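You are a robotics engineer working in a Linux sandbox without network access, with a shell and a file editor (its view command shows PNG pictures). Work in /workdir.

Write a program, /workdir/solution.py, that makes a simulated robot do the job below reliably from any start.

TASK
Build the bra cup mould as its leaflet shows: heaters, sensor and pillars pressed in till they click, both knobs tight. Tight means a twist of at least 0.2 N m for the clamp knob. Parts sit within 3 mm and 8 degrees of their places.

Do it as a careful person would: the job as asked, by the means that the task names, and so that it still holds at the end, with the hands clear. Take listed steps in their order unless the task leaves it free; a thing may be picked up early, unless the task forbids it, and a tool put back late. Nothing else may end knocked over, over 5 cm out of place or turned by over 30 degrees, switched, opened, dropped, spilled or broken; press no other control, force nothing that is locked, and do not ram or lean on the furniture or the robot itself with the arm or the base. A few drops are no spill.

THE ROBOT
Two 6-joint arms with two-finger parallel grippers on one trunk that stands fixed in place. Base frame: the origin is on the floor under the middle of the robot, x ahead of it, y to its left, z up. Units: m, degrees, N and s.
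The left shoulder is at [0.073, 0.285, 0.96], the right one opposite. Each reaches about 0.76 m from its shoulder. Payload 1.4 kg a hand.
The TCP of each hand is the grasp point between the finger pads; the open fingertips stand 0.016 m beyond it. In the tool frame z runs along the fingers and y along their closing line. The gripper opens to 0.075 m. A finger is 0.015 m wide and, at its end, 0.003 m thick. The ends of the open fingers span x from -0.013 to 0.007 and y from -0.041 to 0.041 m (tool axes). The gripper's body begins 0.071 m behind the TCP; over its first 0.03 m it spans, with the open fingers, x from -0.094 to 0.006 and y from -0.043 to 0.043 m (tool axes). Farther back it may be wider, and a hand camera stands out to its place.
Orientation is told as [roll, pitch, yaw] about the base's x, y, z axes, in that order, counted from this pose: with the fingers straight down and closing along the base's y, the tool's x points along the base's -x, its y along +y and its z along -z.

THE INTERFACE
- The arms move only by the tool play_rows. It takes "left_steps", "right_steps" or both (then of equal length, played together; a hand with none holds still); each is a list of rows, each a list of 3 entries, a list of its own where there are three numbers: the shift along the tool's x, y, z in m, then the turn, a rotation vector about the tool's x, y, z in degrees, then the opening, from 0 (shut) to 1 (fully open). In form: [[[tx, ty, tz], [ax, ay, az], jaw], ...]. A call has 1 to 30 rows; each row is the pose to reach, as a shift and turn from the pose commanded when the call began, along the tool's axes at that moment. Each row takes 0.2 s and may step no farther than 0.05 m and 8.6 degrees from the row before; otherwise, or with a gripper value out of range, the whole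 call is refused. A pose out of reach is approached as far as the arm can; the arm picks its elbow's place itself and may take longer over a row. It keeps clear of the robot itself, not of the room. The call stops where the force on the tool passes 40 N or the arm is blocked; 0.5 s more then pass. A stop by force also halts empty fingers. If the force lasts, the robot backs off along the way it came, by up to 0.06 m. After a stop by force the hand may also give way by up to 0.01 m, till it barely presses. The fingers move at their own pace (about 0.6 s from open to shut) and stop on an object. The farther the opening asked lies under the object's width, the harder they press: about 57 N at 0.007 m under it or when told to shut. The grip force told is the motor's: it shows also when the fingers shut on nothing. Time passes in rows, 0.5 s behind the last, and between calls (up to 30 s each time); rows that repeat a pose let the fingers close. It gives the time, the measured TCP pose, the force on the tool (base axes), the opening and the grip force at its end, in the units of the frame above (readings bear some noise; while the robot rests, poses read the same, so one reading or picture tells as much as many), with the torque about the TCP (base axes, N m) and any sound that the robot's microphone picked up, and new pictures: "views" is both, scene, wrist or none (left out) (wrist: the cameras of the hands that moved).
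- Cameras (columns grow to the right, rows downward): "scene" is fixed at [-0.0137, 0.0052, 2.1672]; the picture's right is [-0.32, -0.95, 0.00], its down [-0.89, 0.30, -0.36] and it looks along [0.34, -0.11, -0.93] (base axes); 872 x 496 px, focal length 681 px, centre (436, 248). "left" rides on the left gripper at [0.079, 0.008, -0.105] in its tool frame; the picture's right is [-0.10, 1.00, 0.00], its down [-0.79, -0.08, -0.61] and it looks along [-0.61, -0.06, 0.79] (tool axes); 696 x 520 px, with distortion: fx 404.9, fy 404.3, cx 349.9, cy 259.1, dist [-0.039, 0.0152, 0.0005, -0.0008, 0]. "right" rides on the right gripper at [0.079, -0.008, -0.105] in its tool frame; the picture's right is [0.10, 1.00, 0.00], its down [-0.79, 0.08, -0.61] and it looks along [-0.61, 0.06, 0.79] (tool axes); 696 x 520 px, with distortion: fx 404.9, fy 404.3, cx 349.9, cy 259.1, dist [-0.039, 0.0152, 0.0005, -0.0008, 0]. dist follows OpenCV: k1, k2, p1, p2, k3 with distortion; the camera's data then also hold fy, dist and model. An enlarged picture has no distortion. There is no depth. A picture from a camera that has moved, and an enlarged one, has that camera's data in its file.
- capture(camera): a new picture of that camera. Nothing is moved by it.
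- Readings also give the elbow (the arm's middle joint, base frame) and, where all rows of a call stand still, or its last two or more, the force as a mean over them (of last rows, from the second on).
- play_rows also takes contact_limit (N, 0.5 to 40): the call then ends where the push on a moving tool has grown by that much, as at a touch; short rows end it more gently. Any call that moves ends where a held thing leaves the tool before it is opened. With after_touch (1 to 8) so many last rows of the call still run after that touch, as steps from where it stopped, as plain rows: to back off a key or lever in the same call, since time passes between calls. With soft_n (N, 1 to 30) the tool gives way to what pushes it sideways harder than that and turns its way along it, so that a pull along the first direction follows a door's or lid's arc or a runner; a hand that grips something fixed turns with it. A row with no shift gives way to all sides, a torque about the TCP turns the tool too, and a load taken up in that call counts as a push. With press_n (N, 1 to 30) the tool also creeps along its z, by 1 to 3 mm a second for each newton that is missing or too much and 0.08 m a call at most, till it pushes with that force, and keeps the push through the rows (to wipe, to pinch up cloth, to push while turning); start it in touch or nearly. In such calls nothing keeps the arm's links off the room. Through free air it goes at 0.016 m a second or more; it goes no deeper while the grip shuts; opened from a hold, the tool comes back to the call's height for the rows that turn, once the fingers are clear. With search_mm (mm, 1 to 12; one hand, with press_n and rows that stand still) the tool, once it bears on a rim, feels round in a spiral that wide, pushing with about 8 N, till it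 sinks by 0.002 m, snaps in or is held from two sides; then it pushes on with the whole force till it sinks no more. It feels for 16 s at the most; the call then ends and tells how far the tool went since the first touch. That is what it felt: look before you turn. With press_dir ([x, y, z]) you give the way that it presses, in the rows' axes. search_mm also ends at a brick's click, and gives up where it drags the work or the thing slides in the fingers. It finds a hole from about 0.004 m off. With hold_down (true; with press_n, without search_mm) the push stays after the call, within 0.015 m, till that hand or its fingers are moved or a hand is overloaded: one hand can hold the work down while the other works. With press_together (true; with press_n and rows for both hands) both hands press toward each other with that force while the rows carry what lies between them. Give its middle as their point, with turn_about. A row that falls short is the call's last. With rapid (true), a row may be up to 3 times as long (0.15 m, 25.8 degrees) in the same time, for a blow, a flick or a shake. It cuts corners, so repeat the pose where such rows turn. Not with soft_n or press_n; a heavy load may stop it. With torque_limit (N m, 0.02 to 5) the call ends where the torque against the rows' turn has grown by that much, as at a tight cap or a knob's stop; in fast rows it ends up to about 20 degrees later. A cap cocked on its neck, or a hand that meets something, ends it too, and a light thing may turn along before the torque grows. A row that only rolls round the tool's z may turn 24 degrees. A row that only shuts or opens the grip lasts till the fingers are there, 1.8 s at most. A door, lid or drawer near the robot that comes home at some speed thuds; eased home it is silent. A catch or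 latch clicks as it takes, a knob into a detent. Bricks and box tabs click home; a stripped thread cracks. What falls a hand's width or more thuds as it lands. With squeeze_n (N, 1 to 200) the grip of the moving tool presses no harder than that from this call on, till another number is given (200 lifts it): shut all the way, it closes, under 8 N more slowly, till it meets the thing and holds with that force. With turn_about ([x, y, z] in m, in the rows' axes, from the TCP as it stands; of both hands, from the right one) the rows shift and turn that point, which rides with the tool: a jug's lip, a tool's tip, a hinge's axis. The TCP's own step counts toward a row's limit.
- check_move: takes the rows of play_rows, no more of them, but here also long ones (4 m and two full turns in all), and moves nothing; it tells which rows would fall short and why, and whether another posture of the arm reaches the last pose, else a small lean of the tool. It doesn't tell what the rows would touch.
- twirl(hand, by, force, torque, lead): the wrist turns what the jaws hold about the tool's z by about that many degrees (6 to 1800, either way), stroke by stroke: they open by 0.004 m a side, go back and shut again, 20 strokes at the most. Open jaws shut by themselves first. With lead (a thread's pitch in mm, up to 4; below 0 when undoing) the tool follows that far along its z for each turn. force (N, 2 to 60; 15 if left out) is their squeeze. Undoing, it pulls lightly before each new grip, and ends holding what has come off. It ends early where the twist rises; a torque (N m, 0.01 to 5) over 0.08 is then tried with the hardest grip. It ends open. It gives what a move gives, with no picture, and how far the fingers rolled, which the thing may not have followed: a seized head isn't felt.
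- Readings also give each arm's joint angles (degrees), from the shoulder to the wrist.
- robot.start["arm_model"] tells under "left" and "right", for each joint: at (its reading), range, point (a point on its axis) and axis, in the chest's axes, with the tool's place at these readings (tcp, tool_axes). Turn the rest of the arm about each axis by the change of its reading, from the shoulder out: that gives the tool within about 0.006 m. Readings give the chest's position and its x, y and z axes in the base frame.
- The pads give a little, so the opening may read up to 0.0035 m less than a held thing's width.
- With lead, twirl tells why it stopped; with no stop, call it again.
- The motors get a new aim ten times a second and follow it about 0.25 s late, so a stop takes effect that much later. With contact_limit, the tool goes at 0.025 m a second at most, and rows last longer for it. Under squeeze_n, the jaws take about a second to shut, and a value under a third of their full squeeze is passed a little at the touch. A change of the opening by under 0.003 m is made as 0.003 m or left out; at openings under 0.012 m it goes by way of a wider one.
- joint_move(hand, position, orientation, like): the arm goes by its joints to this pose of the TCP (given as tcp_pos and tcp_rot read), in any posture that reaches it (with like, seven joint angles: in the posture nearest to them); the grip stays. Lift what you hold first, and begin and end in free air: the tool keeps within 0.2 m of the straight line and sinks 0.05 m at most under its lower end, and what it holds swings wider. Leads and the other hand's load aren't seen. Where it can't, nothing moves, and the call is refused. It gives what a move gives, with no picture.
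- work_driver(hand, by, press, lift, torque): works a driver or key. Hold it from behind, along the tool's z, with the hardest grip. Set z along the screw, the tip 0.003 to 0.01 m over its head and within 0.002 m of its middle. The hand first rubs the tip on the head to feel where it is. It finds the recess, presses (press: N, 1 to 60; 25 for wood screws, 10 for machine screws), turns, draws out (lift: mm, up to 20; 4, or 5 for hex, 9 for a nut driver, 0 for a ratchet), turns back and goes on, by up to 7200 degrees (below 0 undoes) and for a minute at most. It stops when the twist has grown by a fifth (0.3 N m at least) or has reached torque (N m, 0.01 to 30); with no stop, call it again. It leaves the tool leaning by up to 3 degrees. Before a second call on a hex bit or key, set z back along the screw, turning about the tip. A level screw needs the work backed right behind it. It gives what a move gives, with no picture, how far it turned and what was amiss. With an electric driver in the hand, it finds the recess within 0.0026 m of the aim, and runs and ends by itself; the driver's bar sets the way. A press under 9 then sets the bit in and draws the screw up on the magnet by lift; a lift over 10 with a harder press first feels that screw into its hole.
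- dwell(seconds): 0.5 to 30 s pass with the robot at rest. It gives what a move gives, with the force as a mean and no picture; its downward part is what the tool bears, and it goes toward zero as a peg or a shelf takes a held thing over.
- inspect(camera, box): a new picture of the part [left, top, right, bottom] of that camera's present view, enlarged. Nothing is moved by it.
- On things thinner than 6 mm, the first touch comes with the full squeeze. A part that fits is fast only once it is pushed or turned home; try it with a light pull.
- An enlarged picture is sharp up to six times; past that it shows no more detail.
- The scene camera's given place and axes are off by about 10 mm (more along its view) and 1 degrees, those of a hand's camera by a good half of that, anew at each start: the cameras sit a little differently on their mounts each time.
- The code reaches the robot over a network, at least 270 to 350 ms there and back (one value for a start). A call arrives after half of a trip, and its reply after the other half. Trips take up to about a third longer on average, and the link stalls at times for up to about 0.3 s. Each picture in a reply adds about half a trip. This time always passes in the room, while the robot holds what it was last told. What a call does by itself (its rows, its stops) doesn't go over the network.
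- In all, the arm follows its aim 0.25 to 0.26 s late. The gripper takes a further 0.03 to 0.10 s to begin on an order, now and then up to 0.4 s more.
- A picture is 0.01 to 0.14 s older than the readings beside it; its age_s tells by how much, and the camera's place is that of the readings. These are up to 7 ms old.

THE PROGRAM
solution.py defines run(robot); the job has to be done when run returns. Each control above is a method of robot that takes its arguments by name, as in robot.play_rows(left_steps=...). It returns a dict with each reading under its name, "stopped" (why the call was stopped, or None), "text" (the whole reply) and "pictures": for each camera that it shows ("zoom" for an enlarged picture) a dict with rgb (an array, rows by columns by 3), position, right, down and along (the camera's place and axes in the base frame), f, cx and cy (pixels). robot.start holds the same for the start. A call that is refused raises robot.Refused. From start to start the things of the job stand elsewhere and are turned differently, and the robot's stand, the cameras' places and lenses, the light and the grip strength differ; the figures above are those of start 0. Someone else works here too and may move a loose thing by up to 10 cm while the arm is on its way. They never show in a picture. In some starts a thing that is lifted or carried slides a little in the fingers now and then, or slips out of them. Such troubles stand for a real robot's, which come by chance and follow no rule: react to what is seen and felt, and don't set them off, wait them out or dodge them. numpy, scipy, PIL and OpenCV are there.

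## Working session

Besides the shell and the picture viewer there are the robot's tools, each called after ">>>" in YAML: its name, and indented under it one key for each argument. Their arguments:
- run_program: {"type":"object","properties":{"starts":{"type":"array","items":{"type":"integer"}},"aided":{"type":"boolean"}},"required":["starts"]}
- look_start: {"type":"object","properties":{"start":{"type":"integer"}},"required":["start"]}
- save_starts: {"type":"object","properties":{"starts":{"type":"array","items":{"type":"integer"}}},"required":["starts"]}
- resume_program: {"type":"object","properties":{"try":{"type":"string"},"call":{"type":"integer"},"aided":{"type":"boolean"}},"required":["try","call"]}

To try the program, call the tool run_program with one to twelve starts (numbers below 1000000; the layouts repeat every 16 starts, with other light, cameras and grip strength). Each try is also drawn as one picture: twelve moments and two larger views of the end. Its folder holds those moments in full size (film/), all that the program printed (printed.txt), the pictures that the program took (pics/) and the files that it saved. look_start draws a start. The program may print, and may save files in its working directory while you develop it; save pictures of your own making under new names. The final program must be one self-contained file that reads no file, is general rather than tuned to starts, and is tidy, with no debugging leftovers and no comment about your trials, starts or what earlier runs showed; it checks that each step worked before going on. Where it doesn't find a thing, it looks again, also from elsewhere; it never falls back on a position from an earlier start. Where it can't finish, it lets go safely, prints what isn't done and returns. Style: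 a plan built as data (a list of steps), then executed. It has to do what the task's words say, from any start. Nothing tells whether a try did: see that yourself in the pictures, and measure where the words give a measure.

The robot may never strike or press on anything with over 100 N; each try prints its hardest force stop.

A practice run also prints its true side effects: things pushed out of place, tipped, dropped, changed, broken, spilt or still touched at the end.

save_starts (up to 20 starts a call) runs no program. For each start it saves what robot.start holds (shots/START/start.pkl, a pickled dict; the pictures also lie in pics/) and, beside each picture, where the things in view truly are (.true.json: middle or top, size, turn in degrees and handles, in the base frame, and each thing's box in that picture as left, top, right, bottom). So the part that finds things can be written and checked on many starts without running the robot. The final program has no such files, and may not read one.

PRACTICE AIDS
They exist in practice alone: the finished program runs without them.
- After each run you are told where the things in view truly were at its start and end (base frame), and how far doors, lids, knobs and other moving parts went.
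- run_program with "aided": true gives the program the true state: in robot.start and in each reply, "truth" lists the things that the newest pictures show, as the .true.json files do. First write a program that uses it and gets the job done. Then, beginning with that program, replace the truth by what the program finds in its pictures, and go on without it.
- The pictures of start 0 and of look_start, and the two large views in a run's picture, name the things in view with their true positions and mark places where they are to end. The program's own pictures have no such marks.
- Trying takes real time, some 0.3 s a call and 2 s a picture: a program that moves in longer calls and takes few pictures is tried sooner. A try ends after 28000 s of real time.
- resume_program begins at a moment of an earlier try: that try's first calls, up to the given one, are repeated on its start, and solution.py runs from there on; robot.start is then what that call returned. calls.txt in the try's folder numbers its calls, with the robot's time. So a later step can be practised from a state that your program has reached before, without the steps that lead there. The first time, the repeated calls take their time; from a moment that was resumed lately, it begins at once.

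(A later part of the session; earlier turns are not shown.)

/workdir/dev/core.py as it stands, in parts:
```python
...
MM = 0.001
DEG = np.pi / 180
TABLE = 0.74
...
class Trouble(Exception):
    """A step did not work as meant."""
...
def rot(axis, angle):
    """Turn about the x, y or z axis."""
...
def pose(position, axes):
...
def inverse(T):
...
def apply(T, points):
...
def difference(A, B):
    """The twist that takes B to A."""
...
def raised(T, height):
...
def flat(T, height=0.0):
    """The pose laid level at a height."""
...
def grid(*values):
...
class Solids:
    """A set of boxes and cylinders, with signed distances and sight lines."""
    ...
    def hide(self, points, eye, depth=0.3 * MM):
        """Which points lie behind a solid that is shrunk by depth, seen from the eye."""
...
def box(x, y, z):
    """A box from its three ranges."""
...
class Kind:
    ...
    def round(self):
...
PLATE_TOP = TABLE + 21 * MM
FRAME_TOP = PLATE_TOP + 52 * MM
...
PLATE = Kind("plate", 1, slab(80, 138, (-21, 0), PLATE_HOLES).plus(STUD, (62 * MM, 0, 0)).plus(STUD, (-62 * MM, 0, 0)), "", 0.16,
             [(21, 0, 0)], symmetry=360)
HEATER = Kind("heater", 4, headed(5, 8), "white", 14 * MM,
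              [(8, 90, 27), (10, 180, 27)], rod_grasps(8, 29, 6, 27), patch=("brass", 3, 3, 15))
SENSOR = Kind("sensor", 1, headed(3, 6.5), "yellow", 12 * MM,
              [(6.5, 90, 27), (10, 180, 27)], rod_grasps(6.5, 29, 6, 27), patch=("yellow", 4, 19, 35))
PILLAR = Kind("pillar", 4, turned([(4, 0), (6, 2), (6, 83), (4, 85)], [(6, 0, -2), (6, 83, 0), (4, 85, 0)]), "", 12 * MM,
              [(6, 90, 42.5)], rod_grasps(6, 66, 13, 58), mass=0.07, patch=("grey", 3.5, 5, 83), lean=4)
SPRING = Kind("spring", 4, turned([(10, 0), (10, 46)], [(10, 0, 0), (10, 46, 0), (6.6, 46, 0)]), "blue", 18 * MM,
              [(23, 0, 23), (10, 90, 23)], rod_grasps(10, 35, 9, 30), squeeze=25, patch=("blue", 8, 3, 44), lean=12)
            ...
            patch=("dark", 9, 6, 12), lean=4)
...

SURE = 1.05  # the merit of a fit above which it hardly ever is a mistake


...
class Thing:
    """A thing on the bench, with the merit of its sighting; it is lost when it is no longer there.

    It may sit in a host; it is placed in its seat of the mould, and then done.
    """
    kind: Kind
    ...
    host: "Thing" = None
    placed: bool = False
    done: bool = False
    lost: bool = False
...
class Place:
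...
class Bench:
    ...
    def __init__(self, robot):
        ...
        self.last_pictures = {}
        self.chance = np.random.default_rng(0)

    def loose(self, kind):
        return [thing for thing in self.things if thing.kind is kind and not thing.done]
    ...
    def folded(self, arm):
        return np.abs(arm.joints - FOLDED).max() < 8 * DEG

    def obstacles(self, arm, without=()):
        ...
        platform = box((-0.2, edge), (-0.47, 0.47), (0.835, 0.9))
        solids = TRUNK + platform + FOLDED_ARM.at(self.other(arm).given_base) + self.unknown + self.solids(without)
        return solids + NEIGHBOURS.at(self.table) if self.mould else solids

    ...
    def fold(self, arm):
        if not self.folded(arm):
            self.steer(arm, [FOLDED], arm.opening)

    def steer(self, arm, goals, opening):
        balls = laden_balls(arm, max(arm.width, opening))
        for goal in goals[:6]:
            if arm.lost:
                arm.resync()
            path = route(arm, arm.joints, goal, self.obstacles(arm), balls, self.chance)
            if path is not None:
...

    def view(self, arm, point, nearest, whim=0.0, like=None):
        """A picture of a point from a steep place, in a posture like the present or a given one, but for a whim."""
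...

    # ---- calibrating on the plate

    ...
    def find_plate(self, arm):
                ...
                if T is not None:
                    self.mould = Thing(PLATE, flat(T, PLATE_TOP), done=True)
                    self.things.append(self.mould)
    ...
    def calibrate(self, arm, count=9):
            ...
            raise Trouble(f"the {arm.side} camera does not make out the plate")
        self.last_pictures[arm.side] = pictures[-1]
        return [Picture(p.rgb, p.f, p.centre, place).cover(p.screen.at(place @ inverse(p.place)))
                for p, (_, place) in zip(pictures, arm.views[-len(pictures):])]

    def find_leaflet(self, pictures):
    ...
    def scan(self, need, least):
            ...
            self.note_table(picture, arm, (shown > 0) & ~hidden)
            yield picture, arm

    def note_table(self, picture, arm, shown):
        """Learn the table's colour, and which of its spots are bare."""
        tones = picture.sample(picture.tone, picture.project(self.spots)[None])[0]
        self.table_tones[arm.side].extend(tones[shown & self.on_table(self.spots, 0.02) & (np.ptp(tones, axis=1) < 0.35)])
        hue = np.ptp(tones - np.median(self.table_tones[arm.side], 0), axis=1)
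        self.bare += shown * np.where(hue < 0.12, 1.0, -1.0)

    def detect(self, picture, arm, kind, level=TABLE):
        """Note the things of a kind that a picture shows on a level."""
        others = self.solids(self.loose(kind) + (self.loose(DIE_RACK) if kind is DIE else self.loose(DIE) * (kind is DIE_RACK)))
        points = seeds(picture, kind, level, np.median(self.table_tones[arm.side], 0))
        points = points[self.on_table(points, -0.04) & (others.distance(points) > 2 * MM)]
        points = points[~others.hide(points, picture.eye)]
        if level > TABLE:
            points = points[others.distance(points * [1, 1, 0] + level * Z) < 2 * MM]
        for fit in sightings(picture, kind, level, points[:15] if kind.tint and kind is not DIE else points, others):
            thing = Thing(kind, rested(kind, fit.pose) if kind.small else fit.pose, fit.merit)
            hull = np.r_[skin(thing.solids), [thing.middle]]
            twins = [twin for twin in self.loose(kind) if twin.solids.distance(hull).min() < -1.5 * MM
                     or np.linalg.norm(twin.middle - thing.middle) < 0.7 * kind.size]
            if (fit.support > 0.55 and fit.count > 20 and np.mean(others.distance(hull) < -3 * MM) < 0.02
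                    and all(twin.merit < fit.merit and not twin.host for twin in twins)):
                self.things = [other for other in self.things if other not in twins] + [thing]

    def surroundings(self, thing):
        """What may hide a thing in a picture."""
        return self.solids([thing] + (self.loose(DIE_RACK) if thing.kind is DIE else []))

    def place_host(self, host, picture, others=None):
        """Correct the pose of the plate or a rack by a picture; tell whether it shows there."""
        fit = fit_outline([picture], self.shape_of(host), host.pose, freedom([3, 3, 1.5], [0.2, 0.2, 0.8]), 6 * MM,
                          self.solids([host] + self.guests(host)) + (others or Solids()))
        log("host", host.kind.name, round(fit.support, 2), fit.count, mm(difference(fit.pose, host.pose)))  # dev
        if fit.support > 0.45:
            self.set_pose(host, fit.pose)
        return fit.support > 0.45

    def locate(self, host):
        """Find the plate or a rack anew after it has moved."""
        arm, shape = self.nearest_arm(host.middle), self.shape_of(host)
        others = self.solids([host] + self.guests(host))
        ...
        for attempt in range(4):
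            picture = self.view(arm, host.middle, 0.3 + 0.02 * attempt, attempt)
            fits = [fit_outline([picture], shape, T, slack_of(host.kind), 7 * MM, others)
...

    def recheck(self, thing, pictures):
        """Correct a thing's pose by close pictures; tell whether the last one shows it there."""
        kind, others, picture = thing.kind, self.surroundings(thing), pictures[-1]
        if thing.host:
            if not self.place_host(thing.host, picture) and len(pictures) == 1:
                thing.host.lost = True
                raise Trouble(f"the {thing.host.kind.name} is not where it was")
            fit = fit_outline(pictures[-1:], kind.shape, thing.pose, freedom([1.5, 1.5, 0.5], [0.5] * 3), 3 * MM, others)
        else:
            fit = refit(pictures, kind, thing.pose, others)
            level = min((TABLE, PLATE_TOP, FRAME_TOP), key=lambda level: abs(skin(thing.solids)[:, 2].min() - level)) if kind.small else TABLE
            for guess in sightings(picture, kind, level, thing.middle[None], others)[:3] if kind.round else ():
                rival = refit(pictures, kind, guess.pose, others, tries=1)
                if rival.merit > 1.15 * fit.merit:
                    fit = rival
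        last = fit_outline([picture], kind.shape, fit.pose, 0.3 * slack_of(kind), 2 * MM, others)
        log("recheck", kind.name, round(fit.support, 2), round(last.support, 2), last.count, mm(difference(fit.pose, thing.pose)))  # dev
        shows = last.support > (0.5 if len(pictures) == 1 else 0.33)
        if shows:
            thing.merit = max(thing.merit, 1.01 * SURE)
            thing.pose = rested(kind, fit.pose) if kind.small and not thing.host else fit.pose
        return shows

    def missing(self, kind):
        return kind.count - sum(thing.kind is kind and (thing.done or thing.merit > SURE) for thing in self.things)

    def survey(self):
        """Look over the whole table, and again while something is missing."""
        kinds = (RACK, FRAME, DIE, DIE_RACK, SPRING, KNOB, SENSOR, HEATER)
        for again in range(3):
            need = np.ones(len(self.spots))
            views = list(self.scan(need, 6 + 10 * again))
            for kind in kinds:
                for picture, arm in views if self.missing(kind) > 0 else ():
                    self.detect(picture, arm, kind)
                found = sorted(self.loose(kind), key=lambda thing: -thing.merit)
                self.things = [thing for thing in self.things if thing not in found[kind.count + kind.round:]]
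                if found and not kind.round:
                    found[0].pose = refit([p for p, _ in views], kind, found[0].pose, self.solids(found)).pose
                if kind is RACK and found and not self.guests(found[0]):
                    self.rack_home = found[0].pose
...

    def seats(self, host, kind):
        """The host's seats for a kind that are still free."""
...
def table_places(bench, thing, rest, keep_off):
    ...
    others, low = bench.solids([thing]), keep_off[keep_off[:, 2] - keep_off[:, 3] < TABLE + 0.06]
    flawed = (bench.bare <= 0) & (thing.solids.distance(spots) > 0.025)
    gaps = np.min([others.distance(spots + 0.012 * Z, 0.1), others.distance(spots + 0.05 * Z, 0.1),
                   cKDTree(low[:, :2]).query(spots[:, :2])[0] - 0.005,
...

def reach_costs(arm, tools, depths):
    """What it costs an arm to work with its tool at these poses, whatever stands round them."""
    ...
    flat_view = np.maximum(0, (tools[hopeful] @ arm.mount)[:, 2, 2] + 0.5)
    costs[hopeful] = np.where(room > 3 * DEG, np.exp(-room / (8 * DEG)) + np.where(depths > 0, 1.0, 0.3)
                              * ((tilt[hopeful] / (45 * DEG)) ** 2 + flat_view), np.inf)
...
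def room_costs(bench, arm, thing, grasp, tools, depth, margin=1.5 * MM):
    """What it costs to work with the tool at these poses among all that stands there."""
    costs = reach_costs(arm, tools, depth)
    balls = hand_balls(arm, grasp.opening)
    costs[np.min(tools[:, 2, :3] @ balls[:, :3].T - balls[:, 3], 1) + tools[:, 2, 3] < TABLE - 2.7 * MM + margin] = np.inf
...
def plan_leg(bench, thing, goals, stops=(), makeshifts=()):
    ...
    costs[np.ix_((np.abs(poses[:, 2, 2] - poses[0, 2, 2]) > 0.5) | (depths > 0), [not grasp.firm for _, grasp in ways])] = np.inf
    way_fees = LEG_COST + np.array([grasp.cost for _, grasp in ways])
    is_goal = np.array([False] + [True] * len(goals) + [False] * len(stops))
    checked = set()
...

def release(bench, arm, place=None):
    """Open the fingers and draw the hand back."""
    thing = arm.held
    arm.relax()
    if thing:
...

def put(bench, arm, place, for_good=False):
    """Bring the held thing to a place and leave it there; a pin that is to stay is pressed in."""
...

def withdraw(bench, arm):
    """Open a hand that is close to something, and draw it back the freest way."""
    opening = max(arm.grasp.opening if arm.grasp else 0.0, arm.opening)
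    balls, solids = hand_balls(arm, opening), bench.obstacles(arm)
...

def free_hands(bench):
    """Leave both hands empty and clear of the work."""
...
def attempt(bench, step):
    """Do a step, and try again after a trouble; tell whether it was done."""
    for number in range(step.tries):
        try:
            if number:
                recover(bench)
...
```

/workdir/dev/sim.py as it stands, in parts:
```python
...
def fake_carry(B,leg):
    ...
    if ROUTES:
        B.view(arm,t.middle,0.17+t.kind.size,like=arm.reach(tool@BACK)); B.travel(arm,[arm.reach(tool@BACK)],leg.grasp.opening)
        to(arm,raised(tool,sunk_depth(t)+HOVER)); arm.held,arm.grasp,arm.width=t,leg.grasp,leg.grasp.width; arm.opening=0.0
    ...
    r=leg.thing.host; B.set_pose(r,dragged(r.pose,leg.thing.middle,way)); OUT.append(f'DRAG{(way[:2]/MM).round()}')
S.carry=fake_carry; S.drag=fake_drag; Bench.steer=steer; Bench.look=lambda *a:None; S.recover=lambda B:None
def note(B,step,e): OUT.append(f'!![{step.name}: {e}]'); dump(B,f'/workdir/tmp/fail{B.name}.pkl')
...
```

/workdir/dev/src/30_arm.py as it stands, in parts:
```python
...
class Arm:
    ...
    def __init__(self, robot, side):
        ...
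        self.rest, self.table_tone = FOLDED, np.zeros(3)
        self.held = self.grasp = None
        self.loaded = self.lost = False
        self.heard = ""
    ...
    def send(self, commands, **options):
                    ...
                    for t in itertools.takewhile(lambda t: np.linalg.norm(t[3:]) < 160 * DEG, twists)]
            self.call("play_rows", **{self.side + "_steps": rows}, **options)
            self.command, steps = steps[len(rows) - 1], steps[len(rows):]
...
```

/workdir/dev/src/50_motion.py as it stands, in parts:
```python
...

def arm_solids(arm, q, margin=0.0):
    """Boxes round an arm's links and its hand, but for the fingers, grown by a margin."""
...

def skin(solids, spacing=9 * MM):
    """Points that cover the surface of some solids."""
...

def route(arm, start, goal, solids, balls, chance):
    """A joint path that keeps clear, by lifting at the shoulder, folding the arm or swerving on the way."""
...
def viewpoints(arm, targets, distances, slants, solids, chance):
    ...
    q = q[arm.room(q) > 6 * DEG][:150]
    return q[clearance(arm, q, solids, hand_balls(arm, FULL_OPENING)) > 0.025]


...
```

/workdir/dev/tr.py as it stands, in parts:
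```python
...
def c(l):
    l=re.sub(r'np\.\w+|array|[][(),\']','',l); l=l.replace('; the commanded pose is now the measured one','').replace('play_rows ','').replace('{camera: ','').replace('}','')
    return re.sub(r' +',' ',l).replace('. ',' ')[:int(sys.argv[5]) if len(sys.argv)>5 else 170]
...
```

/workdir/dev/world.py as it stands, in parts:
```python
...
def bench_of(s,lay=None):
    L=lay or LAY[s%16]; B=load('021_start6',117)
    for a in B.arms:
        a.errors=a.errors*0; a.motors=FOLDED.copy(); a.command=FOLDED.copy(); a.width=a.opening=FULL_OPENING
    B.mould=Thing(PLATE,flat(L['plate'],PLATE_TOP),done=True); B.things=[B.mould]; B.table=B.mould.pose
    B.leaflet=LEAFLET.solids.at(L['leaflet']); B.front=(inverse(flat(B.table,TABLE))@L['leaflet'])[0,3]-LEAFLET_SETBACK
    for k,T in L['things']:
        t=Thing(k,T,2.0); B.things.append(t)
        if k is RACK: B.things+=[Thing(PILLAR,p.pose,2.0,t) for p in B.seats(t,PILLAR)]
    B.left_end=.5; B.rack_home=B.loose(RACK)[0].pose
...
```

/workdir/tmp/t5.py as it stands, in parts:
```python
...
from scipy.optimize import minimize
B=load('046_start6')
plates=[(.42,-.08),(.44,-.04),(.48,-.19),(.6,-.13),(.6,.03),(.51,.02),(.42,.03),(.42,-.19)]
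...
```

```bash
cd /workdir; cat > tmp/e3.py <<'EOF'
import sys; sys.path.insert(0,'dev')
from ed import *
cut('50','def arm_solids','def skin(solids','''def arm_solids(arm, q, hand):
    """Boxes round an arm's links and its camera, with those of its hand."""
    shoulder, elbow, pitch, yaw, tcp = (arm.base @ T for T in link_frames(q))
    thick = (-0.036, 0.036)
    return (box(thick, thick, (0, UPPER_ARM + 0.03)).at(shoulder) + box((-0.06, 0.036), thick, (-0.03, FOREARM + 0.03)).at(elbow)
            + box(thick, thick, (-0.03, WRIST + 0.03)).at(pitch) + box((-0.03, 0.03), (-0.03, 0.03), (-0.03, 0.07)).at(yaw)
            + (hand + camera_solids(arm) + box((-0.02, 0.08), (-0.012, 0.012), (-0.13, -0.112))).at(tcp))


def berth(arm, q):
    """The room round an arm that the other one keeps out of."""
    solids = arm_solids(arm, q, box((-0.094, 0.018), (-0.055, 0.055), (-0.1, 0.01)))
    return Solids(solids.poses, solids.halves + 0.05, solids.rounds)


''')
sub('45','''SURE = 1.05  # the merit of a fit above which it hardly ever is a mistake
''','''PLAIN = 1.45  # the merit of a fit above which it hardly ever is a mistake
''')
sub('45','''    """A thing on the bench, with the merit of its sighting; it is lost when it is no longer there.

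    It may sit in a host; it is placed in its seat of the mould, and then done.
    """''','''    """A thing on the bench, with the merit of its sighting; it is sure once seen plainly, and lost when no longer there.

    It may sit in a host; it is placed in its seat of the mould, and then done.
    """''')
sub('45','''    placed: bool = False
''','''    sure: bool = False
    placed: bool = False
''')
sub('60','''        self.chance = np.random.default_rng(0)
''','''        self.chance = np.random.default_rng(0)
        self.setbacks = 0
''')
sub('60','''np.abs(arm.joints - FOLDED).max()''','''np.abs(arm.joints - arm.rest).max()''')
sub('60','''        solids = TRUNK + platform + FOLDED_ARM.at(self.other(arm).given_base) + self.unknown + self.solids(without)
''','''        solids = TRUNK + platform + berth(self.other(arm), self.other(arm).rest) + self.unknown + self.solids(without)
''')
sub('60','''self.steer(arm, [FOLDED], arm.opening)''','''self.steer(arm, [arm.rest], arm.opening)''')
sub('60','''        balls = laden_balls(arm, max(arm.width, opening))
        for goal''','''        balls, other = laden_balls(arm, max(arm.width, opening)), self.other(arm)
        solids = self.obstacles(arm) + (Solids() if self.folded(other) else berth(other, other.joints))
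        for goal''')
sub('60','''goal, self.obstacles(arm), balls''','''goal, solids, balls''')
cut('60','''    def view(self''','''    # ---- calibrating''','''    def view(self, arm, thing, nearest, whim=0.0, like=None):
        """A picture of a thing from a steep and free place, in a posture like the present or a given one, but for a whim."""
        q = self.views_of(arm, thing.middle, nearest)
        like = (arm.joints if like is None else like) + whim * self.chance.normal(size=6)
        cameras = arm.base @ forward(q) @ arm.mount
        others = self.solids([thing, thing.host, *self.guests(thing)])
        hidden = np.mean([others.hide(cameras[:, :3, 3], point, -3 * MM)
                          for point in apply(thing.pose, np.outer([0.2, 0.8], thing.kind.length * Z))], 0)
        self.travel(arm, q[np.argsort(np.linalg.norm(q - like, axis=1) + 2 * cameras[:, 2, 2] + 3 * hidden)], FULL_OPENING)
        return self.look(arm)

    def look(self, arm):
        picture = arm.look().cover(hand_solids(arm.width).at(arm.tool))
        keep(picture, f"p{arm.robot.n}")  # dev
        return picture

    def watch(self, arm, host, point):
        """An enlarged picture, set right by a host, of a point where an arm works; the resting arm takes it, if it can."""
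        watcher, shape = self.other(arm), self.shape_of(host)
        wide = self.last_pictures[watcher.side].at(watcher.tool @ watcher.mount)
        middle, size = wide.project(point), np.array(wide.rgb.shape[1::-1])
        if not (self.folded(watcher) and wide.sees(middle) and np.linalg.norm(point - wide.eye) < 1.0):
            return []
        half = size * np.clip(0.1 / np.linalg.norm(point - wide.eye), 0.1, 0.2)
        middle = np.clip(middle, half, size - half)
        screen = arm_solids(arm, arm.joints, hand_solids(arm.width)) + hand_solids(watcher.width).at(watcher.tool)
        picture = watcher.zoom(np.r_[middle - half, middle + half]).cover(screen)
        keep(picture, f"p{arm.robot.n}")  # dev
        others = self.solids([host] + self.guests(host)) + (arm.held.kind.shape.solids.at(held_pose(arm)) if arm.held else Solids())
        offsets = np.stack(grid(*[np.arange(-20, 21, 2) * MM] * 2, [0.0]), 1) @ picture.place[:3, :3].T
        guess = search_outline([picture], shape, host.pose[None], offsets, 1.5 * MM, 1)[0][1]
        fit = fit_outline([picture], shape, guess, freedom([3, 3, 3], [0.4, 0.4, 0.8]), 3 * MM, others)
        log("watch", host.kind.name, round(fit.support, 2), fit.count, mm(difference(fit.pose, host.pose)))  # dev
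        if fit.support < 0.4 or fit.count < 60:
            return []
        return [picture.at(host.pose @ inverse(fit.pose) @ picture.place).cover(screen)]

''')
sub('60','''Thing(PLATE, flat(T, PLATE_TOP), done=True)''','''Thing(PLATE, flat(T, PLATE_TOP), sure=True, done=True)''')
sub('60','''        self.last_pictures[arm.side] = pictures[-1]
        return [Picture(p.rgb, p.f, p.centre, place).cover(p.screen.at(place @ inverse(p.place)))
''','''        self.last_pictures[arm.side] = pictures[-1]
        arm.rest = watching_posture(arm, self.mould.middle + 0.02 * Z)
        return [p.at(place).cover(p.screen.at(place @ inverse(p.place)))
''')
cut('60','''    def note_table''','''    def surroundings''','''    def note_table(self, picture, arm, shown):
        """Learn the table's colour, and which of its spots are bare."""
        cells = self.spots[:, None] + np.stack(grid([-5, 0, 5], [-5, 0, 5], [0]), 1) * MM
        tones = picture.sample(picture.tone, picture.project(cells))
        self.table_tones[arm.side].append(tones[shown & self.on_table(self.spots, 0.02) & (np.ptp(tones[:, 4], axis=1) < 0.35), 4])
        known = np.concatenate(self.table_tones[arm.side])
        if len(known):
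            arm.table_tone[:] = np.median(known, 0)
        hue = np.sort(np.ptp(tones - arm.table_tone, axis=2), 1)[:, -3]
        self.bare += shown * np.where(hue < 0.12, 1.0, -1.0)

    def note(self, thing, fit, others):
        """Note a sighted thing, unless it fits badly, lies in something or is known better already."""
        hull = np.r_[skin(thing.solids), [thing.middle]]
        twins = [twin for twin in self.things if twin.kind is thing.kind
                 and (twin.solids.distance(hull).min() < -1.5 * MM or np.linalg.norm(twin.middle - thing.middle) < 0.7 * thing.kind.size)]
        if (fit.support > 0.55 and fit.count > 20 and (thing.host or np.mean(others.distance(hull) < -3 * MM) < 0.02)
                and all(twin.merit < fit.merit and not twin.sure for twin in twins)):
            self.things = [other for other in self.things if other not in twins] + [thing]

    def detect(self, picture, kind, level=TABLE):
        """Note the things of a kind that a picture shows on a level."""
        others = self.solids(self.loose(kind) + (self.loose(DIE_RACK) if kind is DIE else self.loose(DIE) * (kind is DIE_RACK)))
        points = seeds(picture, kind, level)
        points = points[self.on_table(points, -0.04) & (others.distance(points) > 2 * MM)]
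        points = points[~others.hide(points, picture.eye)]
        if level > TABLE:
            points = points[others.distance(points * [1, 1, 0] + level * Z) < 2 * MM]
        for fit in sightings(picture, kind, level, points[:15] if kind.tint and kind is not DIE else points, others):
            thing = Thing(kind, rested(kind, fit.pose) if kind.small else fit.pose, fit.merit)
            if self.on_table(thing.middle[None], -0.015)[0] and (fit.colour > 0.4 or not kind.patch):
                self.note(thing, fit, others)

    def detect_seated(self, picture, kind):
        """Note the things of a kind that a picture shows in seats that were taken to be free."""
        for host in [host for host in self.things if (host.kind, kind) in SEATS]:
            for seat in self.seats(host, kind):
                others = self.solids()
                fit = fit_thing([picture], kind, raised(seat.pose, 1.5 * MM), freedom([1.5, 1.5, 3], [2, 2, 0.5]), 4 * MM, others)
                if fit.colour > 0.4 or not kind.patch:
                    self.note(Thing(kind, seat.pose, fit.merit, host, placed=host is self.mould and self.chance.random() < 0.7), fit, others)

''')
sub('60','''self.view(arm, host.middle, 0.3''','''self.view(arm, host, 0.3''')
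cut('60','''    def recheck''','''    def seats''','''    def recheck(self, thing, pictures):
        """Correct a thing's pose by close pictures; tell whether the last one shows it there."""
        kind, others, picture = thing.kind, self.surroundings(thing), pictures[-1]
        if thing.host:
            if not self.place_host(thing.host, picture) and len(pictures) == 1 and thing.host is not self.mould:
                thing.host.lost = True
                raise Trouble(f"the {thing.host.kind.name} is not where it was")
            fit = fit_thing([picture], kind, thing.pose, freedom([1.5, 1.5, 2 if kind in SNAPS else 0.5], [0.5] * 3), 3 * MM, others)
        else:
            fit = refit(pictures, kind, thing.pose, others)
            level = min((TABLE, PLATE_TOP, FRAME_TOP), key=lambda level: abs(skin(thing.solids)[:, 2].min() - level)) if kind.small else TABLE
            for guess in sightings(picture, kind, level, thing.middle[None], others)[:3] if kind.round else ():
                rival = refit(pictures, kind, guess.pose, others, tries=1)
                if rival.merit > 1.15 * fit.merit:
                    fit = rival
        last = fit_thing([picture], kind, fit.pose, 0.5 * slack_of(kind), 3 * MM, others)
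        log("recheck", kind.name, round(fit.support, 2), round(last.support, 2), last.count, round(last.colour, 2), mm(difference(fit.pose, thing.pose)))  # dev
        shows = last.support > (0.4 if len(pictures) == 1 else 0.2)
        if shows:
            thing.pose = rested(kind, fit.pose) if kind.small and not thing.host else fit.pose
        return shows

    def missing(self, kind):
        return kind.count - sum(thing.kind is kind and thing.sure for thing in self.things)

    def sift(self, kind, trust, ghosts):
        """Keep the best sighted things of a kind; those with less merit than is trusted have to show from near too."""
        for thing in sorted(self.loose(kind), key=lambda thing: -thing.merit):
            if not thing.sure and self.missing(kind) > 0 and sum(np.linalg.norm(thing.middle - ghost) < 0.01 for ghost in ghosts) < 2:
                arm = self.nearest_arm(thing.middle)
                thing.sure = thing.merit > trust or self.recheck(thing, [self.view(arm, thing, 0.17 + kind.size, 0.3)])
                log("sift", kind.name, round(thing.merit, 2), thing.sure, (thing.middle / MM).round())  # dev
                ghosts += [thing.middle] * (not thing.sure)
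            if not thing.sure:
                self.things.remove(thing)

    def survey(self):
        """Look over the whole table, and again for what is missing."""
        for kinds in ((RACK, FRAME, DIE, DIE_RACK), (SPRING, KNOB, SENSOR, HEATER)):
            if kinds[0] is RACK:
                pictures = list(self.scan(np.ones(len(self.spots)), 6))
            for kind in kinds:
                for picture in pictures if self.missing(kind) > 0 else ():
                    self.detect(picture, kind)
                for thing in self.loose(kind) if not kind.round else ():
                    thing.pose = refit(pictures, kind, thing.pose, self.solids(self.loose(kind))).pose
                self.sift(kind, PLAIN, [])
                if kind is not DIE_RACK and not kind.small and self.missing(kind) > 0:
                    self.search(kind)
            for rack in self.loose(RACK) if self.rack_home is None else ():
                self.rack_home = rack.pose
                self.things += [Thing(PILLAR, seat.pose, host=rack, sure=True) for seat in self.seats(rack, PILLAR)]
        log("survey", len(pictures), [(t.kind.name, round(t.merit, 2), (t.middle / MM).round()) for t in self.things])  # dev
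        self.unknown = Solids()
        for kind in kinds:
            self.search(kind)

    def search(self, kind, near=None):
        """Look for the missing things of a kind: first round a place, if one is given, then all over."""
        distance = np.linalg.norm(self.spots[:, :2] - near[:2], axis=1) if near is not None else np.full(len(self.spots), np.inf)
        ghosts = []
        for need, least in ((distance < 0.15, 2), (distance >= 0, 8), (distance < 0.25, 2)):
            for picture in self.scan(1.0 * need, least) if self.missing(kind) > 0 else ():
                self.detect_seated(picture, kind)
                for level in (TABLE, PLATE_TOP, FRAME_TOP)[:2 + self.fitted(FRAME) if kind in PARTS else 1]:
                    self.detect(picture, kind, level)
                self.sift(kind, np.inf, ghosts)
                if self.missing(kind) <= 0:
                    return

''')
sub('60','''            yield picture, arm
''','''            yield picture
''')
EOF
python3 tmp/e3.py; grep -n "SURE" dev/src/*.py
```

```text
dev/src/82_room.py:114:            if not easy and thing.merit > SURE:
dev/src/90_plan.py:20:            return astray or [thing for thing in things if thing.merit > SURE] or things
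```

```bash
cd /workdir; cat > tmp/e4.py <<'EOF'
import sys; sys.path.insert(0,'dev')
from ed import *
cut('60','''    def sift''','''    def search''','''    def sift(self, kind, trust, ghosts):
        """Keep the best sighted things of a kind; those with less merit than is trusted have to show from near too."""
        for thing in sorted([thing for thing in self.loose(kind) if not thing.sure], key=lambda thing: -thing.merit):
            if self.missing(kind) > 0 and sum(np.linalg.norm(thing.middle - ghost) < 0.01 for ghost in ghosts) < 2:
                thing.sure = thing.merit > trust or self.recheck(thing, [self.view(self.nearest_arm(thing.middle), thing, 0.17 + kind.size, 0.3)])
                log("sift", kind.name, round(thing.merit, 2), thing.sure, (thing.middle / MM).round())  # dev
            if not thing.sure:
                ghosts.append(thing.middle)
                self.things.remove(thing)

    def survey(self):
        """Look over the whole table, and again for what is missing."""
        pictures = list(self.scan(np.ones(len(self.spots)), 6))
        for kind in (RACK, FRAME, DIE, DIE_RACK, SPRING, KNOB, SENSOR, HEATER):
            for picture in pictures if self.missing(kind) > 0 else ():
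                self.detect(picture, kind)
            for thing in self.loose(kind) if not kind.round else ():
                thing.pose = refit(pictures, kind, thing.pose, self.solids(self.loose(kind))).pose
            self.sift(kind, PLAIN, [])
            if kind is DIE_RACK:
                self.unknown = Solids()
            else:
                self.search(kind)
            for rack in self.loose(RACK) if self.rack_home is None else ():
                self.rack_home = rack.pose
                self.things += [Thing(PILLAR, seat.pose, host=rack, sure=True) for seat in self.seats(rack, PILLAR)]
        log("survey", len(pictures), [(t.kind.name, round(t.merit, 2), (t.middle / MM).round()) for t in self.things])  # dev

''')
sub('60','''        if shows:
            thing.pose = rested''','''        if shows:
            thing.sure, thing.pose = True, rested''')
sub('50','''    return q[clearance(arm, q, solids, hand_balls(arm, FULL_OPENING)) > 0.025]
''','''    balls = hand_balls(arm, FULL_OPENING)
    return q[(clearance(arm, q, solids, balls) > 0.025) & (lowest(arm, q, balls) > TABLE + 0.05)]
''')
sub('70','''    flawed = (bench.bare <= 0) & (thing.solids.distance(spots) > 0.025)
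''','''    flawed = (bench.bare <= 0) & ((thing.solids.distance(spots) > 0.025) | (kind is FRAME))
''')
sub('70','''def reach_costs(arm, tools, depths):''','''def reach_costs(arm, tools, depths, least=3 * DEG):''')
sub('70','''np.where(room > 3 * DEG,''','''np.where(room > least,''')
sub('70','''    costs = reach_costs(arm, tools, depth)
''','''    costs = reach_costs(arm, tools, depth, (3 if margin else 0.5) * DEG)
''')
sub('70','''    way_fees = LEG_COST + np.array([grasp.cost for _, grasp in ways])
''','''    whims = np.random.default_rng(bench.setbacks).uniform(0, min(0.4 * bench.setbacks, 1.5), len(ways))
    way_fees = LEG_COST + np.array([grasp.cost for _, grasp in ways]) + whims
''')
sub('30','''        self.held = self.grasp = None
''','''        self.held = self.grasp = self.origin = None
''')
EOF
python3 tmp/e4.py
```

```text
(no output)
```

```bash
cd /workdir; cat > tmp/t2.py <<'EOF'
import glob,re,collections
D=collections.defaultdict(list)
for f in sorted(glob.glob('runs/046_*/log.txt')):
    L=open(f).read().split('\n')
    for i,l in enumerate(L):
        if l.startswith('seize') and i+2<len(L) and L[i+1].startswith('   #') and L[i+2].startswith('   #'):
            try: a,b=[[float(v) for v in re.search(r'p\[(.*?)\]',x).group(1).split(',')] for x in L[i+1:i+3]]
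            except: continue
            D[l.split()[1]].append((round((b[2]-a[2])*1000),f[9:-8],L[i+2].split()[0]))
for k,v in D.items(): print(k,sorted(x[0] for x in v), sorted(v)[:3])
EOF
python3 tmp/t2.py; grep -h "^press\|^put" runs/046_start{0,2,5,6}/log.txt | cut -c1-70 | sed 's/stopped in row//' | head -70
```

```text
pillar [0, 1, 38, 39, 40, 40, 40, 40, 40, 41, 41, 41, 41, 41, 42, 42, 42, 42, 42, 42, 42, 43, 43, 43, 43, 43, 43, 43, 44, 44, 46, 48, 49, 49] [(0, 'start0', '#239'), (1, 'start1', '#139'), (38, 'start4', '#450')]
heater [11, 17, 17, 18, 18, 18, 20, 20, 20, 20, 20, 20, 21, 21, 21, 21, 21, 22, 22, 22, 22, 22, 22, 22, 22, 22, 22, 22, 23, 23, 23, 23, 23, 23, 23, 23, 23, 23, 24, 24, 24, 24, 24, 24, 25, 26, 41, 41, 41] [(11, 'start0', '#258'), (17, 'start13', '#141'), (17, 'start6', '#266')]
sensor [18, 19, 20, 21, 21, 21, 22, 22, 22, 23, 23, 24, 25] [(18, 'start13', '#377'), (19, 'start0', '#763'), (20, 'start5', '#329')]
die [39, 40, 41, 42, 42, 43, 43, 43, 43, 43, 44, 44, 44, 44, 45, 46, 46] [(39, 'start13', '#622'), (40, 'start5', '#781'), (41, 'start0', '#1138')]
spring [13, 18, 20, 20, 20, 20, 20, 21, 21, 21, 21, 21, 21, 21, 21, 21, 21, 22, 22, 22, 23, 23, 23, 23, 23, 24, 24, 25, 25, 25, 26, 33] [(13, 'start1', '#155'), (18, 'start4', '#1148'), (20, 'start1', '#981')]
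frame [3, 13, 13, 15, 16, 17, 18, 18, 18, 20, 20, 20, 21, 21, 22, 23, 38] [(3, 'start2', '#1207'), (13, 'start5', '#1075'), (13, 'start5', '#717')]
knob [19, 20, 22, 22, 22, 24] [(19, 'start5', '#1215'), (20, 'start6', '#744'), (22, 'start13', '#804')]
put heater height 1.5 heard 
press 12  None [ 543.7 -104.   785.2]
press 18  None [ 543.7 -104.3  784.2]
press 23 snap None [ 543.5 -102.2  781. ]
put heater height 1.0 heard snap
put heater height -0.8 heard 
press 12  None [ 552.3 -244.3  788.1]
press 18  None [ 551.5 -240.6  786.5]
press 23  None [ 551.5 -241.7  786.5]
press 27 snap None [ 551.4 -242.6  781.9]
put heater height 1.7 heard snap
press 12  None [ 408.8 -108.3  782.6]
press 18  None [ 409.2 -108.7  782.6]
press 23  None [ 409.2 -109.4  781. ]
press 27  None [ 408.9 -108.8  780.9]
put heater height 4.6 heard 
press 16  None [ 417.9 -110.5  800.8]
press 24  None [ 417.9 -110.1  800.4]
press 30  None [ 418.3 -111.1  800.1]
press 36 snap None [ 418.3 -111.9  797.2]
pressed heater True [-0.3 -0.4 -0.3  0.9  0.1 -0.2]
put sensor height 1.1 heard 
press 12 snap None [ 456.  -188.2  780.1]
put sensor height -2.2 heard snap
put pillar height -3.7 heard snap
put pillar height -1.3 heard snap
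press 12  None [419.4 -54.8 813.4]
press 18  None [420.  -55.4 813.3]
press 23  None [420.8 -56.4 813.7]
press 27 snap None [420.8 -53.8 811.5]
put pillar height -1.7 heard snap
put pillar height 12.2 heard 
put die height -0.1 heard 
put die height -2.5 heard 
put die height -3.8 heard 
put spring height -0.1 heard 
put spring height 2.8 heard 
put spring height 1.7 heard 
put heater height 1.6 heard 
put heater height 0.6 heard 
press 12  None [652.3 -67.3 785.4]
press 18  None [649.7 -60.5 785.9]
press 23  None [650.7 -64.8 782.9]
press 27 snap  9 (right hand): the arm was blocked; the 
put heater height -6.8 heard snap
put heater height 0.0 heard 
press 12  None [ 649.7 -197.5  786.3]
press 18  None [ 649.7 -198.1  785.7]
press 23 snap None [ 649.4 -197.6  780.1]
put heater height 0.6 heard snap
put heater height 1.0 heard 
press 12  None [515.7 -68.2 783.2]
press 18  None [515.  -67.7 782.4]
press 23 snap None [514.2 -66.7 778.8]
put heater height 1.5 heard snap
put heater height -0.5 heard 
press 12  None [ 523.6 -200.5  784.1]
press 18  None [ 523.  -197.5  783. ]
press 23 snap None [ 522.9 -199.1  778.8]
put heater height -0.1 heard snap
press 12  None [ 549.1 -127.5  779. ]
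press 18  None [ 549.8 -129.8  779. ]
press 23 snap None [ 548.2 -125.3  777.7]
put sensor height -1.3 heard snap
put pillar height 1.8 heard 
press 12  None [646.6  -8.  813.3]
press 18  None [648.4 -10.1 812.2]
press 23   10 (right hand): the arm was blocked; the com
press 27   10 (right hand): the arm was blocked; the com
put pillar height -2.6 heard 
```

```bash
cd /workdir; c() { sed 's/; the commanded pose is now the measured one//; s/play_rows //; s/  */ /g' | cut -c1-170; }; grep -B9 -A5 "^   #239 " runs/046_start0/log.txt | c; echo; grep -B6 -A4 "^   #139 " runs/046_start1/log.txt | c; echo; grep -B4 -A3 "^   #1207 " runs/046_start2/log.txt | c; echo;  grep -B4 -A3 "^   #258 " runs/046_start0/log.txt | c
```

```text
host rack 0.71 522 [ 0.4 1. -0.1 0.1 -0.1 0.3]
recheck pillar 0.82 0.79 105 [ 0.4 -0.3 -0.2 -0.1 -0. 0. ]
 #233 t724.2 r n3 p[0.559, -0.4355, 0.8408] F[-0.5, -0.3, 1.2] w0.0281 g0.1 
 #234 t725.4 r n1 p[0.5576, -0.4372, 0.8389] F[0.1, 0.1, -0.5] w0.0281 g0.1 
 #235 t726.6 r n1 p[0.5586, -0.4331, 0.8392] F[-2.2, 0.1, -1.1] w0.0281 g0.0 
 #236 t728.5 r n5 p[0.5681, -0.4363, 0.818] F[-1.8, 0.1, 0.7] w0.0281 g0.0 
 #237 t729.5 r n1 p[0.5655, -0.4355, 0.8171] F[1.3, 0.1, -0.5] w0.0281 g0.0 
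seize pillar right miss [-1.5 0.5 -2.1 -0.1 -0.3 -0. ] tilt 15
 #238 t731.0 r n1 p[0.5647, -0.4355, 0.8166] F[-0.1, -0.7, 1.3] w0.0107 g57.1 
 #239 t733.5 r n8 p[0.5257, -0.436, 0.8166] F[1.2, 0.2, 2.1] w0.0107 g56.8 
 #240 t734.6 r n1 p[0.5265, -0.4352, 0.8166] F[-1.2, 0.2, 0.0] w0.0107 g56.8 
 #241 t735.9 r n1 p[0.5268, -0.4344, 0.8166] F[1.4, -0.1, 0.0] w0.0278 g0.2 
 #242 t738.3 r n7 p[0.5135, -0.4296, 0.8665] F[-0.8, 0.6, -1.1] w0.0278 g0.2 
 #243 t740.9 r n8 p[0.4259, -0.4609, 0.9569] F[0.0, 0.9, -1.7] w0.0747 g0.0 
 #244 capture {'camera': 'right'}

host rack 0.7 531 [ 1.6 -0.5 -0.4 -0.5 0.1 -0.7]
recheck pillar 0.67 0.67 100 [ 0.4 0.2 -0. 0.3 -0. -0. ]
 #136 t444.0 r n2 p[0.5979, -0.2735, 0.8391] F[-5.0, 0.1, 0.4] w0.0281 g0.2 
 #137 t446.0 r n5 p[0.6092, -0.2775, 0.8166] F[-1.9, 0.0, -0.5] w0.0281 g0.0 
seize pillar right miss [ 0.2 -1.4 -0.7 -0. -0. 0.1] tilt 30
 #138 t447.2 r n1 p[0.6114, -0.2777, 0.8162] F[-2.0, 0.0, 1.0] w0.0109 g53.2 
 #139 t450.4 r n11 p[0.5888, -0.3252, 0.8169] F[3.2, 2.1, 1.0] w0.0109 g52.5 
 #140 t451.5 r n1 p[0.5891, -0.3238, 0.8165] F[-0.6, 1.2, -0.3] w0.0109 g52.5 
 #141 t452.8 r n1 p[0.5892, -0.3238, 0.8167] F[-0.9, 0.4, -0.9] w0.0279 g0.0 
 #142 t455.2 r n7 p[0.5632, -0.3172, 0.8623] F[2.1, 0.1, 0.3] w0.0279 g0.0 
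 #143 t457.8 r n8 p[0.4602, -0.3156, 0.9286] F[1.1, 0.0, -0.8] w0.0746 g0.0 

 #1204 t2574.1 l n5 p[0.7291, 0.228, 0.7849] F[-5.8, -0.2, 1.0] w0.0619 g0.1 
 #1205 t2575.3 l n1 p[0.7267, 0.2244, 0.7809] F[3.3, -0.1, -0.9] w0.0619 g0.1 
seize frame left miss [ 3.8 -0. 2.2 -0.2 0.3 -0.1] tilt 50
 #1206 t2577.0 l n1 p[0.7266, 0.2241, 0.7807] F[2.4, -0.4, 0.0] w0.0479 g58.2 
 #1207 t2578.7 l n4 p[0.7214, 0.2264, 0.7838] F[-1.7, -0.8, -4.4] w0.0479 g57.8 
 #1208 t2586.7 l n30 p[0.3599, -0.1859, 0.9008] F[-4.0, 4.0, -6.1] w0.0479 g57.5 
 #1209 t2589.8 l n11 p[0.4043, -0.2653, 0.8009] F[-2.5, 3.8, -3.7] w0.0479 g58.1 
 #1210 capture {'camera': 'left'}

 #255 t777.3 r n3 p[0.7124, -0.4544, 0.778] F[-4.6, 0.9, 0.8] w0.0437 g0.0 
 #256 t779.2 r n5 p[0.7318, -0.455, 0.7618] F[-5.4, 1.3, 1.3] w0.0437 g0.0 
seize heater right miss [ 0.5 -1. 0.9 -0.1 0.1 -0. ] tilt 51
 #257 t782.1 r n1 p[0.7323, -0.4548, 0.7592] F[0.9, -0.5, 0.7] w0.0155 g16.2 
 #258 t783.8 r n4 p[0.728, -0.4562, 0.7698] F[2.5, -1.0, -1.9] w0.0155 g15.4 
 #259 t790.2 r n27 p[0.4012, -0.7543, 0.786] F[0.5, -1.3, 0.4] w0.0155 g15.3 
 #260 t791.5 r n2 p[0.4023, -0.7528, 0.7722] F[0.9, 0.1, 0.3] w0.0155 g15.1 
 #261 t793.0 r n3 p[0.4029, -0.7532, 0.7661] F[-0.2, 0.3, 0.9] w0.0155 g15.4 
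```

```bash
cd /workdir; cat > tmp/e6.py <<'EOF'
import sys; sys.path.insert(0,'dev')
from ed import *
sub('80','def release(bench, arm, place)','def release(arm, place)')
sub('80','release(bench, arm, ','release(arm, ')
sub('82','release(bench, arm, ','release(arm, ')
sub('90','''    for bench.setbacks in range(step.tries):
        try:''','''    for number in range(step.tries):
        bench.setbacks = number
        try:''')
s=open(path('90')).read(); i=s.index('def withdraw'); j=s.index('def free_hands'); w=s[i:j]
open(path('90'),'w').write(s[:i]+s[j:])
w=w.replace('''    opening = max(''','''    if bench.folded(arm):
        return
    opening = max(''',1).replace('''    if bench.folded(arm):
        return
    arm.relax()''','''    arm.relax()''')
sub('80','def put(bench',w+'def put(bench')
sub('dev/world.py',"B=load('021_start6',117)","B=load('046_start6')")
sub('dev/world.py',"a.errors=a.errors*0; a.motors=FOLDED.copy(); a.command=FOLDED.copy();","a.errors=a.errors*0; a.rest=watching_posture(a,L['plate'][:3,3]); a.motors=a.rest.copy(); a.command=a.rest.copy(); a.held=None; a.lost=False;")
sub('dev/world.py',"Thing(PLATE,flat(L['plate'],PLATE_TOP),done=True)","Thing(PLATE,flat(L['plate'],PLATE_TOP),sure=True,done=True)")
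sub('dev/world.py',"Thing(k,T,2.0)","Thing(k,T,2.0,sure=True)")
sub('dev/world.py',"Thing(PILLAR,p.pose,2.0,t)","Thing(PILLAR,p.pose,2.0,t,sure=True)")
sub('dev/sim.py',"B.view(arm,t.middle,","B.view(arm,t,")
sub('dev/sim.py',"S.recover=lambda B:None","S.recover=lambda B:setattr(B,'troubled',False)")
EOF
python3 tmp/e6.py; dev/x.sh 20; (timeout 570 python3 dev/sim.py q 0 1 2 3 4 5 6 7 > tmp/sa.txt 2>&1 &  timeout 570 python3 dev/sim.py q 8 9 10 11 12 13 14 15 > tmp/sb.txt 2>&1; wait); cat tmp/sa.txt tmp/sb.txt | cut -c1-330
```

```text
2699 lines
built
0 ok 27 legs 62s DRAG[-28.  16.] pir>t(9) heR>t(8) DRAG[-10. -17.] pir>r pir>t(8) !![fetch the parts that lie out of the way: the rack can not be shifted out of the way] heR>t(7) seR>t(6) her>P her>p her>P her>P(7) her>t her>P ser>P pir>t(11) frr>P knr>P [20] knr>P [20] 
1 ok 24 legs 24s hel>t(11) hel>P(6) her>t her>P(7) her>t her>P(6) heR>t her>P ser>P pir>p spR>t frl>P knl>P [7] knr>P [20] 
2 ok 24 legs 19s her>r(14) her>P(7) her>t her>P(6) her>t her>P(6) her>t her>P ser>P(6) pir>P(6) pir>P(6) pir>P(6) pir>P(6) knr>t frl>t frr>P knr>P [9] knr>P [20] 
3 ok 24 legs 40s knr>t DRAG[-45.   0.] heR>t(6) her>P(6) her>t(11) her>P(7) heR>t hel>P heR>t her>P ser>t ser>P frl>P knr>P [17] knr>P [20] 
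4 ok 23 legs 18s hel>t hel>P(7) her>t her>P(6) her>t hel>P her>t her>P ser>t ser>P(6) pir>P(7) frl>P knr>P !![fit knob 1 of 2: no hand has room to turn the knob] knr>P [18] 
5 ok 24 legs 24s her>P(6) her>t her>P(7) her>t hel>P her>t(11) her>P(6) ser>t ser>P dir>P(6) spR>t frl>t frr>P knr>P [20] knr>P [20] 
6 ok 22 legs 26s her>t hel>P her>P(7) hel>t hel>P heR>t her>P seR>t ser>P frl>P knr>P [20] knr>P [20] 
7 ok 23 legs 22s knr>t hel>P her>p her>P her>t her>P(6) heR>t her>P seR>t ser>P frl>P knr>P [20] knr>P [20] 
8 ok 24 legs 35s knl>t her>t hel>P her>P(6) heR>t(12) hel>P pir>t(8) heR>t(13) her>P(6) sel>P pir>p frl>P knl>P [18] knl>P [20] 
9 ok 26 legs 28s DRAG[-39. -23.] pir>t(9) heR>t her>p(12) her>P(6) her>t her>P(6) her>P her>t her>P ser>t ser>P(6) pir>P(6) spr>P(7) spR>t frl>t frr>P knr>P [10] knr>P [20] 
10 ok 25 legs 41s her>t her>P her>t(12) her>r her>P heR>t(12) hel>P(6) heR>t(12) her>P ser>t(12) ser>t ser>P frl>P knr>P [20] knr>P [20] 
11 ok 23 legs 27s her>t hel>P her>t her>P(6) heR>t(13) hel>P heR>t her>P ser>t ser>P pir>P(6) frl>P knr>P [15] knr>P [20] 
12 ok 25 legs 41s pir>t(10) DRAG[-45.   0.] heR>t(7) her>t hel>P(6) her>t her>P(6) her>t hel>P her>t her>P ser>t sel>P(6) frl>P knr>P [18] knr>P [20] 
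13 ok 22 legs 21s hel>P(7) her>t her>P(6) her>t hel>P her>t her>P seR>t ser>P frl>P knr>P [20] knr>P [20] 
14 ok 22 legs 14s her>t(11) hel>P(6) her>t her>P(6) hel>P her>t her>P ser>P(7) pir>P(7) spR>t frl>P knr>P !![fit knob 1 of 2: no hand has room to turn the knob] knr>P [19] 
15 ok 25 legs 59s DRAG[-16. -28.] pir>t(8) seR>t(7) her>t hel>P her>t her>P heR>t her>P(6) heR>t her>P ser>t ser>P frl>P knr>P [20] knr>P [20] 
```

```bash
cd /workdir; cat > tmp/t3.py <<'EOF'
import sys; sys.path[:0]=['/workdir/dev']
from world import *
for s in (4,14,1,2,9):
    B=bench_of(s); B.things=[B.mould]+B.loose(RACK)
    for kind in PARTS:
        B.things+=[Thing(kind,p.pose,host=B.mould,done=True,sure=True) for p in B.seats(B.mould,kind)]
    knob=[t for t in B.things if t.kind is KNOB][0]
    print(s,knob.middle.round(3))
    for arm in B.arms:
        for g in KNOB.grasps[:9]:
            tools = rot("z", -np.arange(0, 2 * np.pi, NOTCH)) @ g.pose
            q = arm.solve(flat(knob.pose, FRAME_TOP) @ tools); balls=hand_balls(arm,g.opening)
            room=arm.room(q); ok=room>0
            if not ok.any(): continue
            cl=np.full(len(q),-1.); cl[ok]=clearance(arm,q[ok],B.obstacles(arm,[knob]),balls[balls[:,2]<-.01])
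            m=q-arm.errors[6:12]; lim=np.minimum(m-arm.limits[0],arm.limits[1]-m); lim[:,2]=np.minimum(lim[:,2],q[:,2]-ELBOW_BEND-12*DEG)
            print(' ',arm.side[0],round(np.arccos(-g.pose[2,2])/DEG),' '.join(f'{r/DEG:.0f}j{np.argmin(l)}'+('' if c>.003 else 'X') for r,c,l in zip(room[ok],cl[ok],lim[ok]))[:200])
EOF
python3 tmp/t3.py
```

```text
4 [ 0.65 -0.03  0.83]
  r 40 6j2 10j2 11j2 10j2 5j2
  r 47 25j2X 18j2X 4j2 6j2X 19j2X 25j2X 30j2X 32j2 33j2 32j2 29j2
  r 53 37j2X 31j2X 23j2 7j2X 10j2X 24j2X 32j2X 38j2X 42j2X 44j2X 44j2X 43j2 41j2
  l 47 0j2 7j2 9j2 8j2X 3j2X
  l 53 6j2X 17j2 23j2 27j2X 28j2X 27j2X 25j2X 19j2X 10j2X
14 [ 0.65 -0.03  0.83]
  r 40 4j2 5j2 2j2
  r 47 20j2X 11j2X 3j2X 16j2X 23j2X 27j2X 29j2 30j2 28j2 25j2
  r 53 34j2X 27j2X 16j2 8j2X 23j2X 31j2X 36j2X 40j2X 42j2X 42j2X 41j2 38j2
  l 47 6j2 7j2 5j2X
  l 53 7j2X 18j2 23j2 26j2X 27j2X 26j2X 22j2X 16j2X 4j2X
1 [0.61 0.02 0.83]
  r 40 10j2 15j2 17j2 17j2 15j2 10j2 1j2
  r 47 19j2X 5j2X 3j2 18j2X 26j2X 31j2X 34j2X 36j2X 36j2 34j2 31j2 27j2
  r 53 32j2X 22j2X 5j2 2j2 21j2 31j2X 38j2X 43j2X 45j2X 47j2X 47j2X 46j2X 43j2 38j2
  l 40 21j2 25j2 28j2 29j2 28j2 26j2 22j2 16j2 6j2 1j2 14j2
  l 47 38j2X 41j2 43j2 44j2 44j2 42j2X 39j2X 34j2X 27j2X 16j2X 12j2 24j2 32j2X
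  l 53 48j2X 51j2 53j2 54j2X 53j2X 52j2X 49j2X 44j2X 38j2X 28j2X 13j2 8j2X 25j2X 36j2 43j2X
2 [ 0.65 -0.13  0.83]
  r 40 32j2 28j2 23j2 14j2 3j2 16j2 24j2 29j2 32j2 34j2 35j2 34j2
  r 47 46j2X 43j2X 38j2 31j2 21j2 2j2X 8j2X 23j2X 33j2X 39j2X 44j2X 47j2 48j2 49j2 48j2
  r 53 55j2X 52j2X 47j2 41j2X 32j2X 18j2X 22j2X 34j2X 43j2X 49j2X 53j2X 56j2X 57j2X 58j2 57j2
9 [ 0.65 -0.18  0.83]
  r 30 6j2 1j2 1j2 6j2 8j2 8j2
  r 40 38j2 36j2 32j2 26j2 18j2 4j2 3j2 18j2 26j2 32j2 36j2 38j2 39j2 39j2
  r 47 51j2X 49j2X 45j2 40j2 33j2 23j2X 4j2X 3j2X 22j2X 33j2X 40j2X 45j2X 49j2 51j2 52j2 52j2
  r 53 60j2X 58j2X 54j2 49j2X 42j2X 33j2X 18j2X 17j2X 32j2X 42j2X 49j2X 54j2X 58j2X 60j2X 61j2 61j2
```

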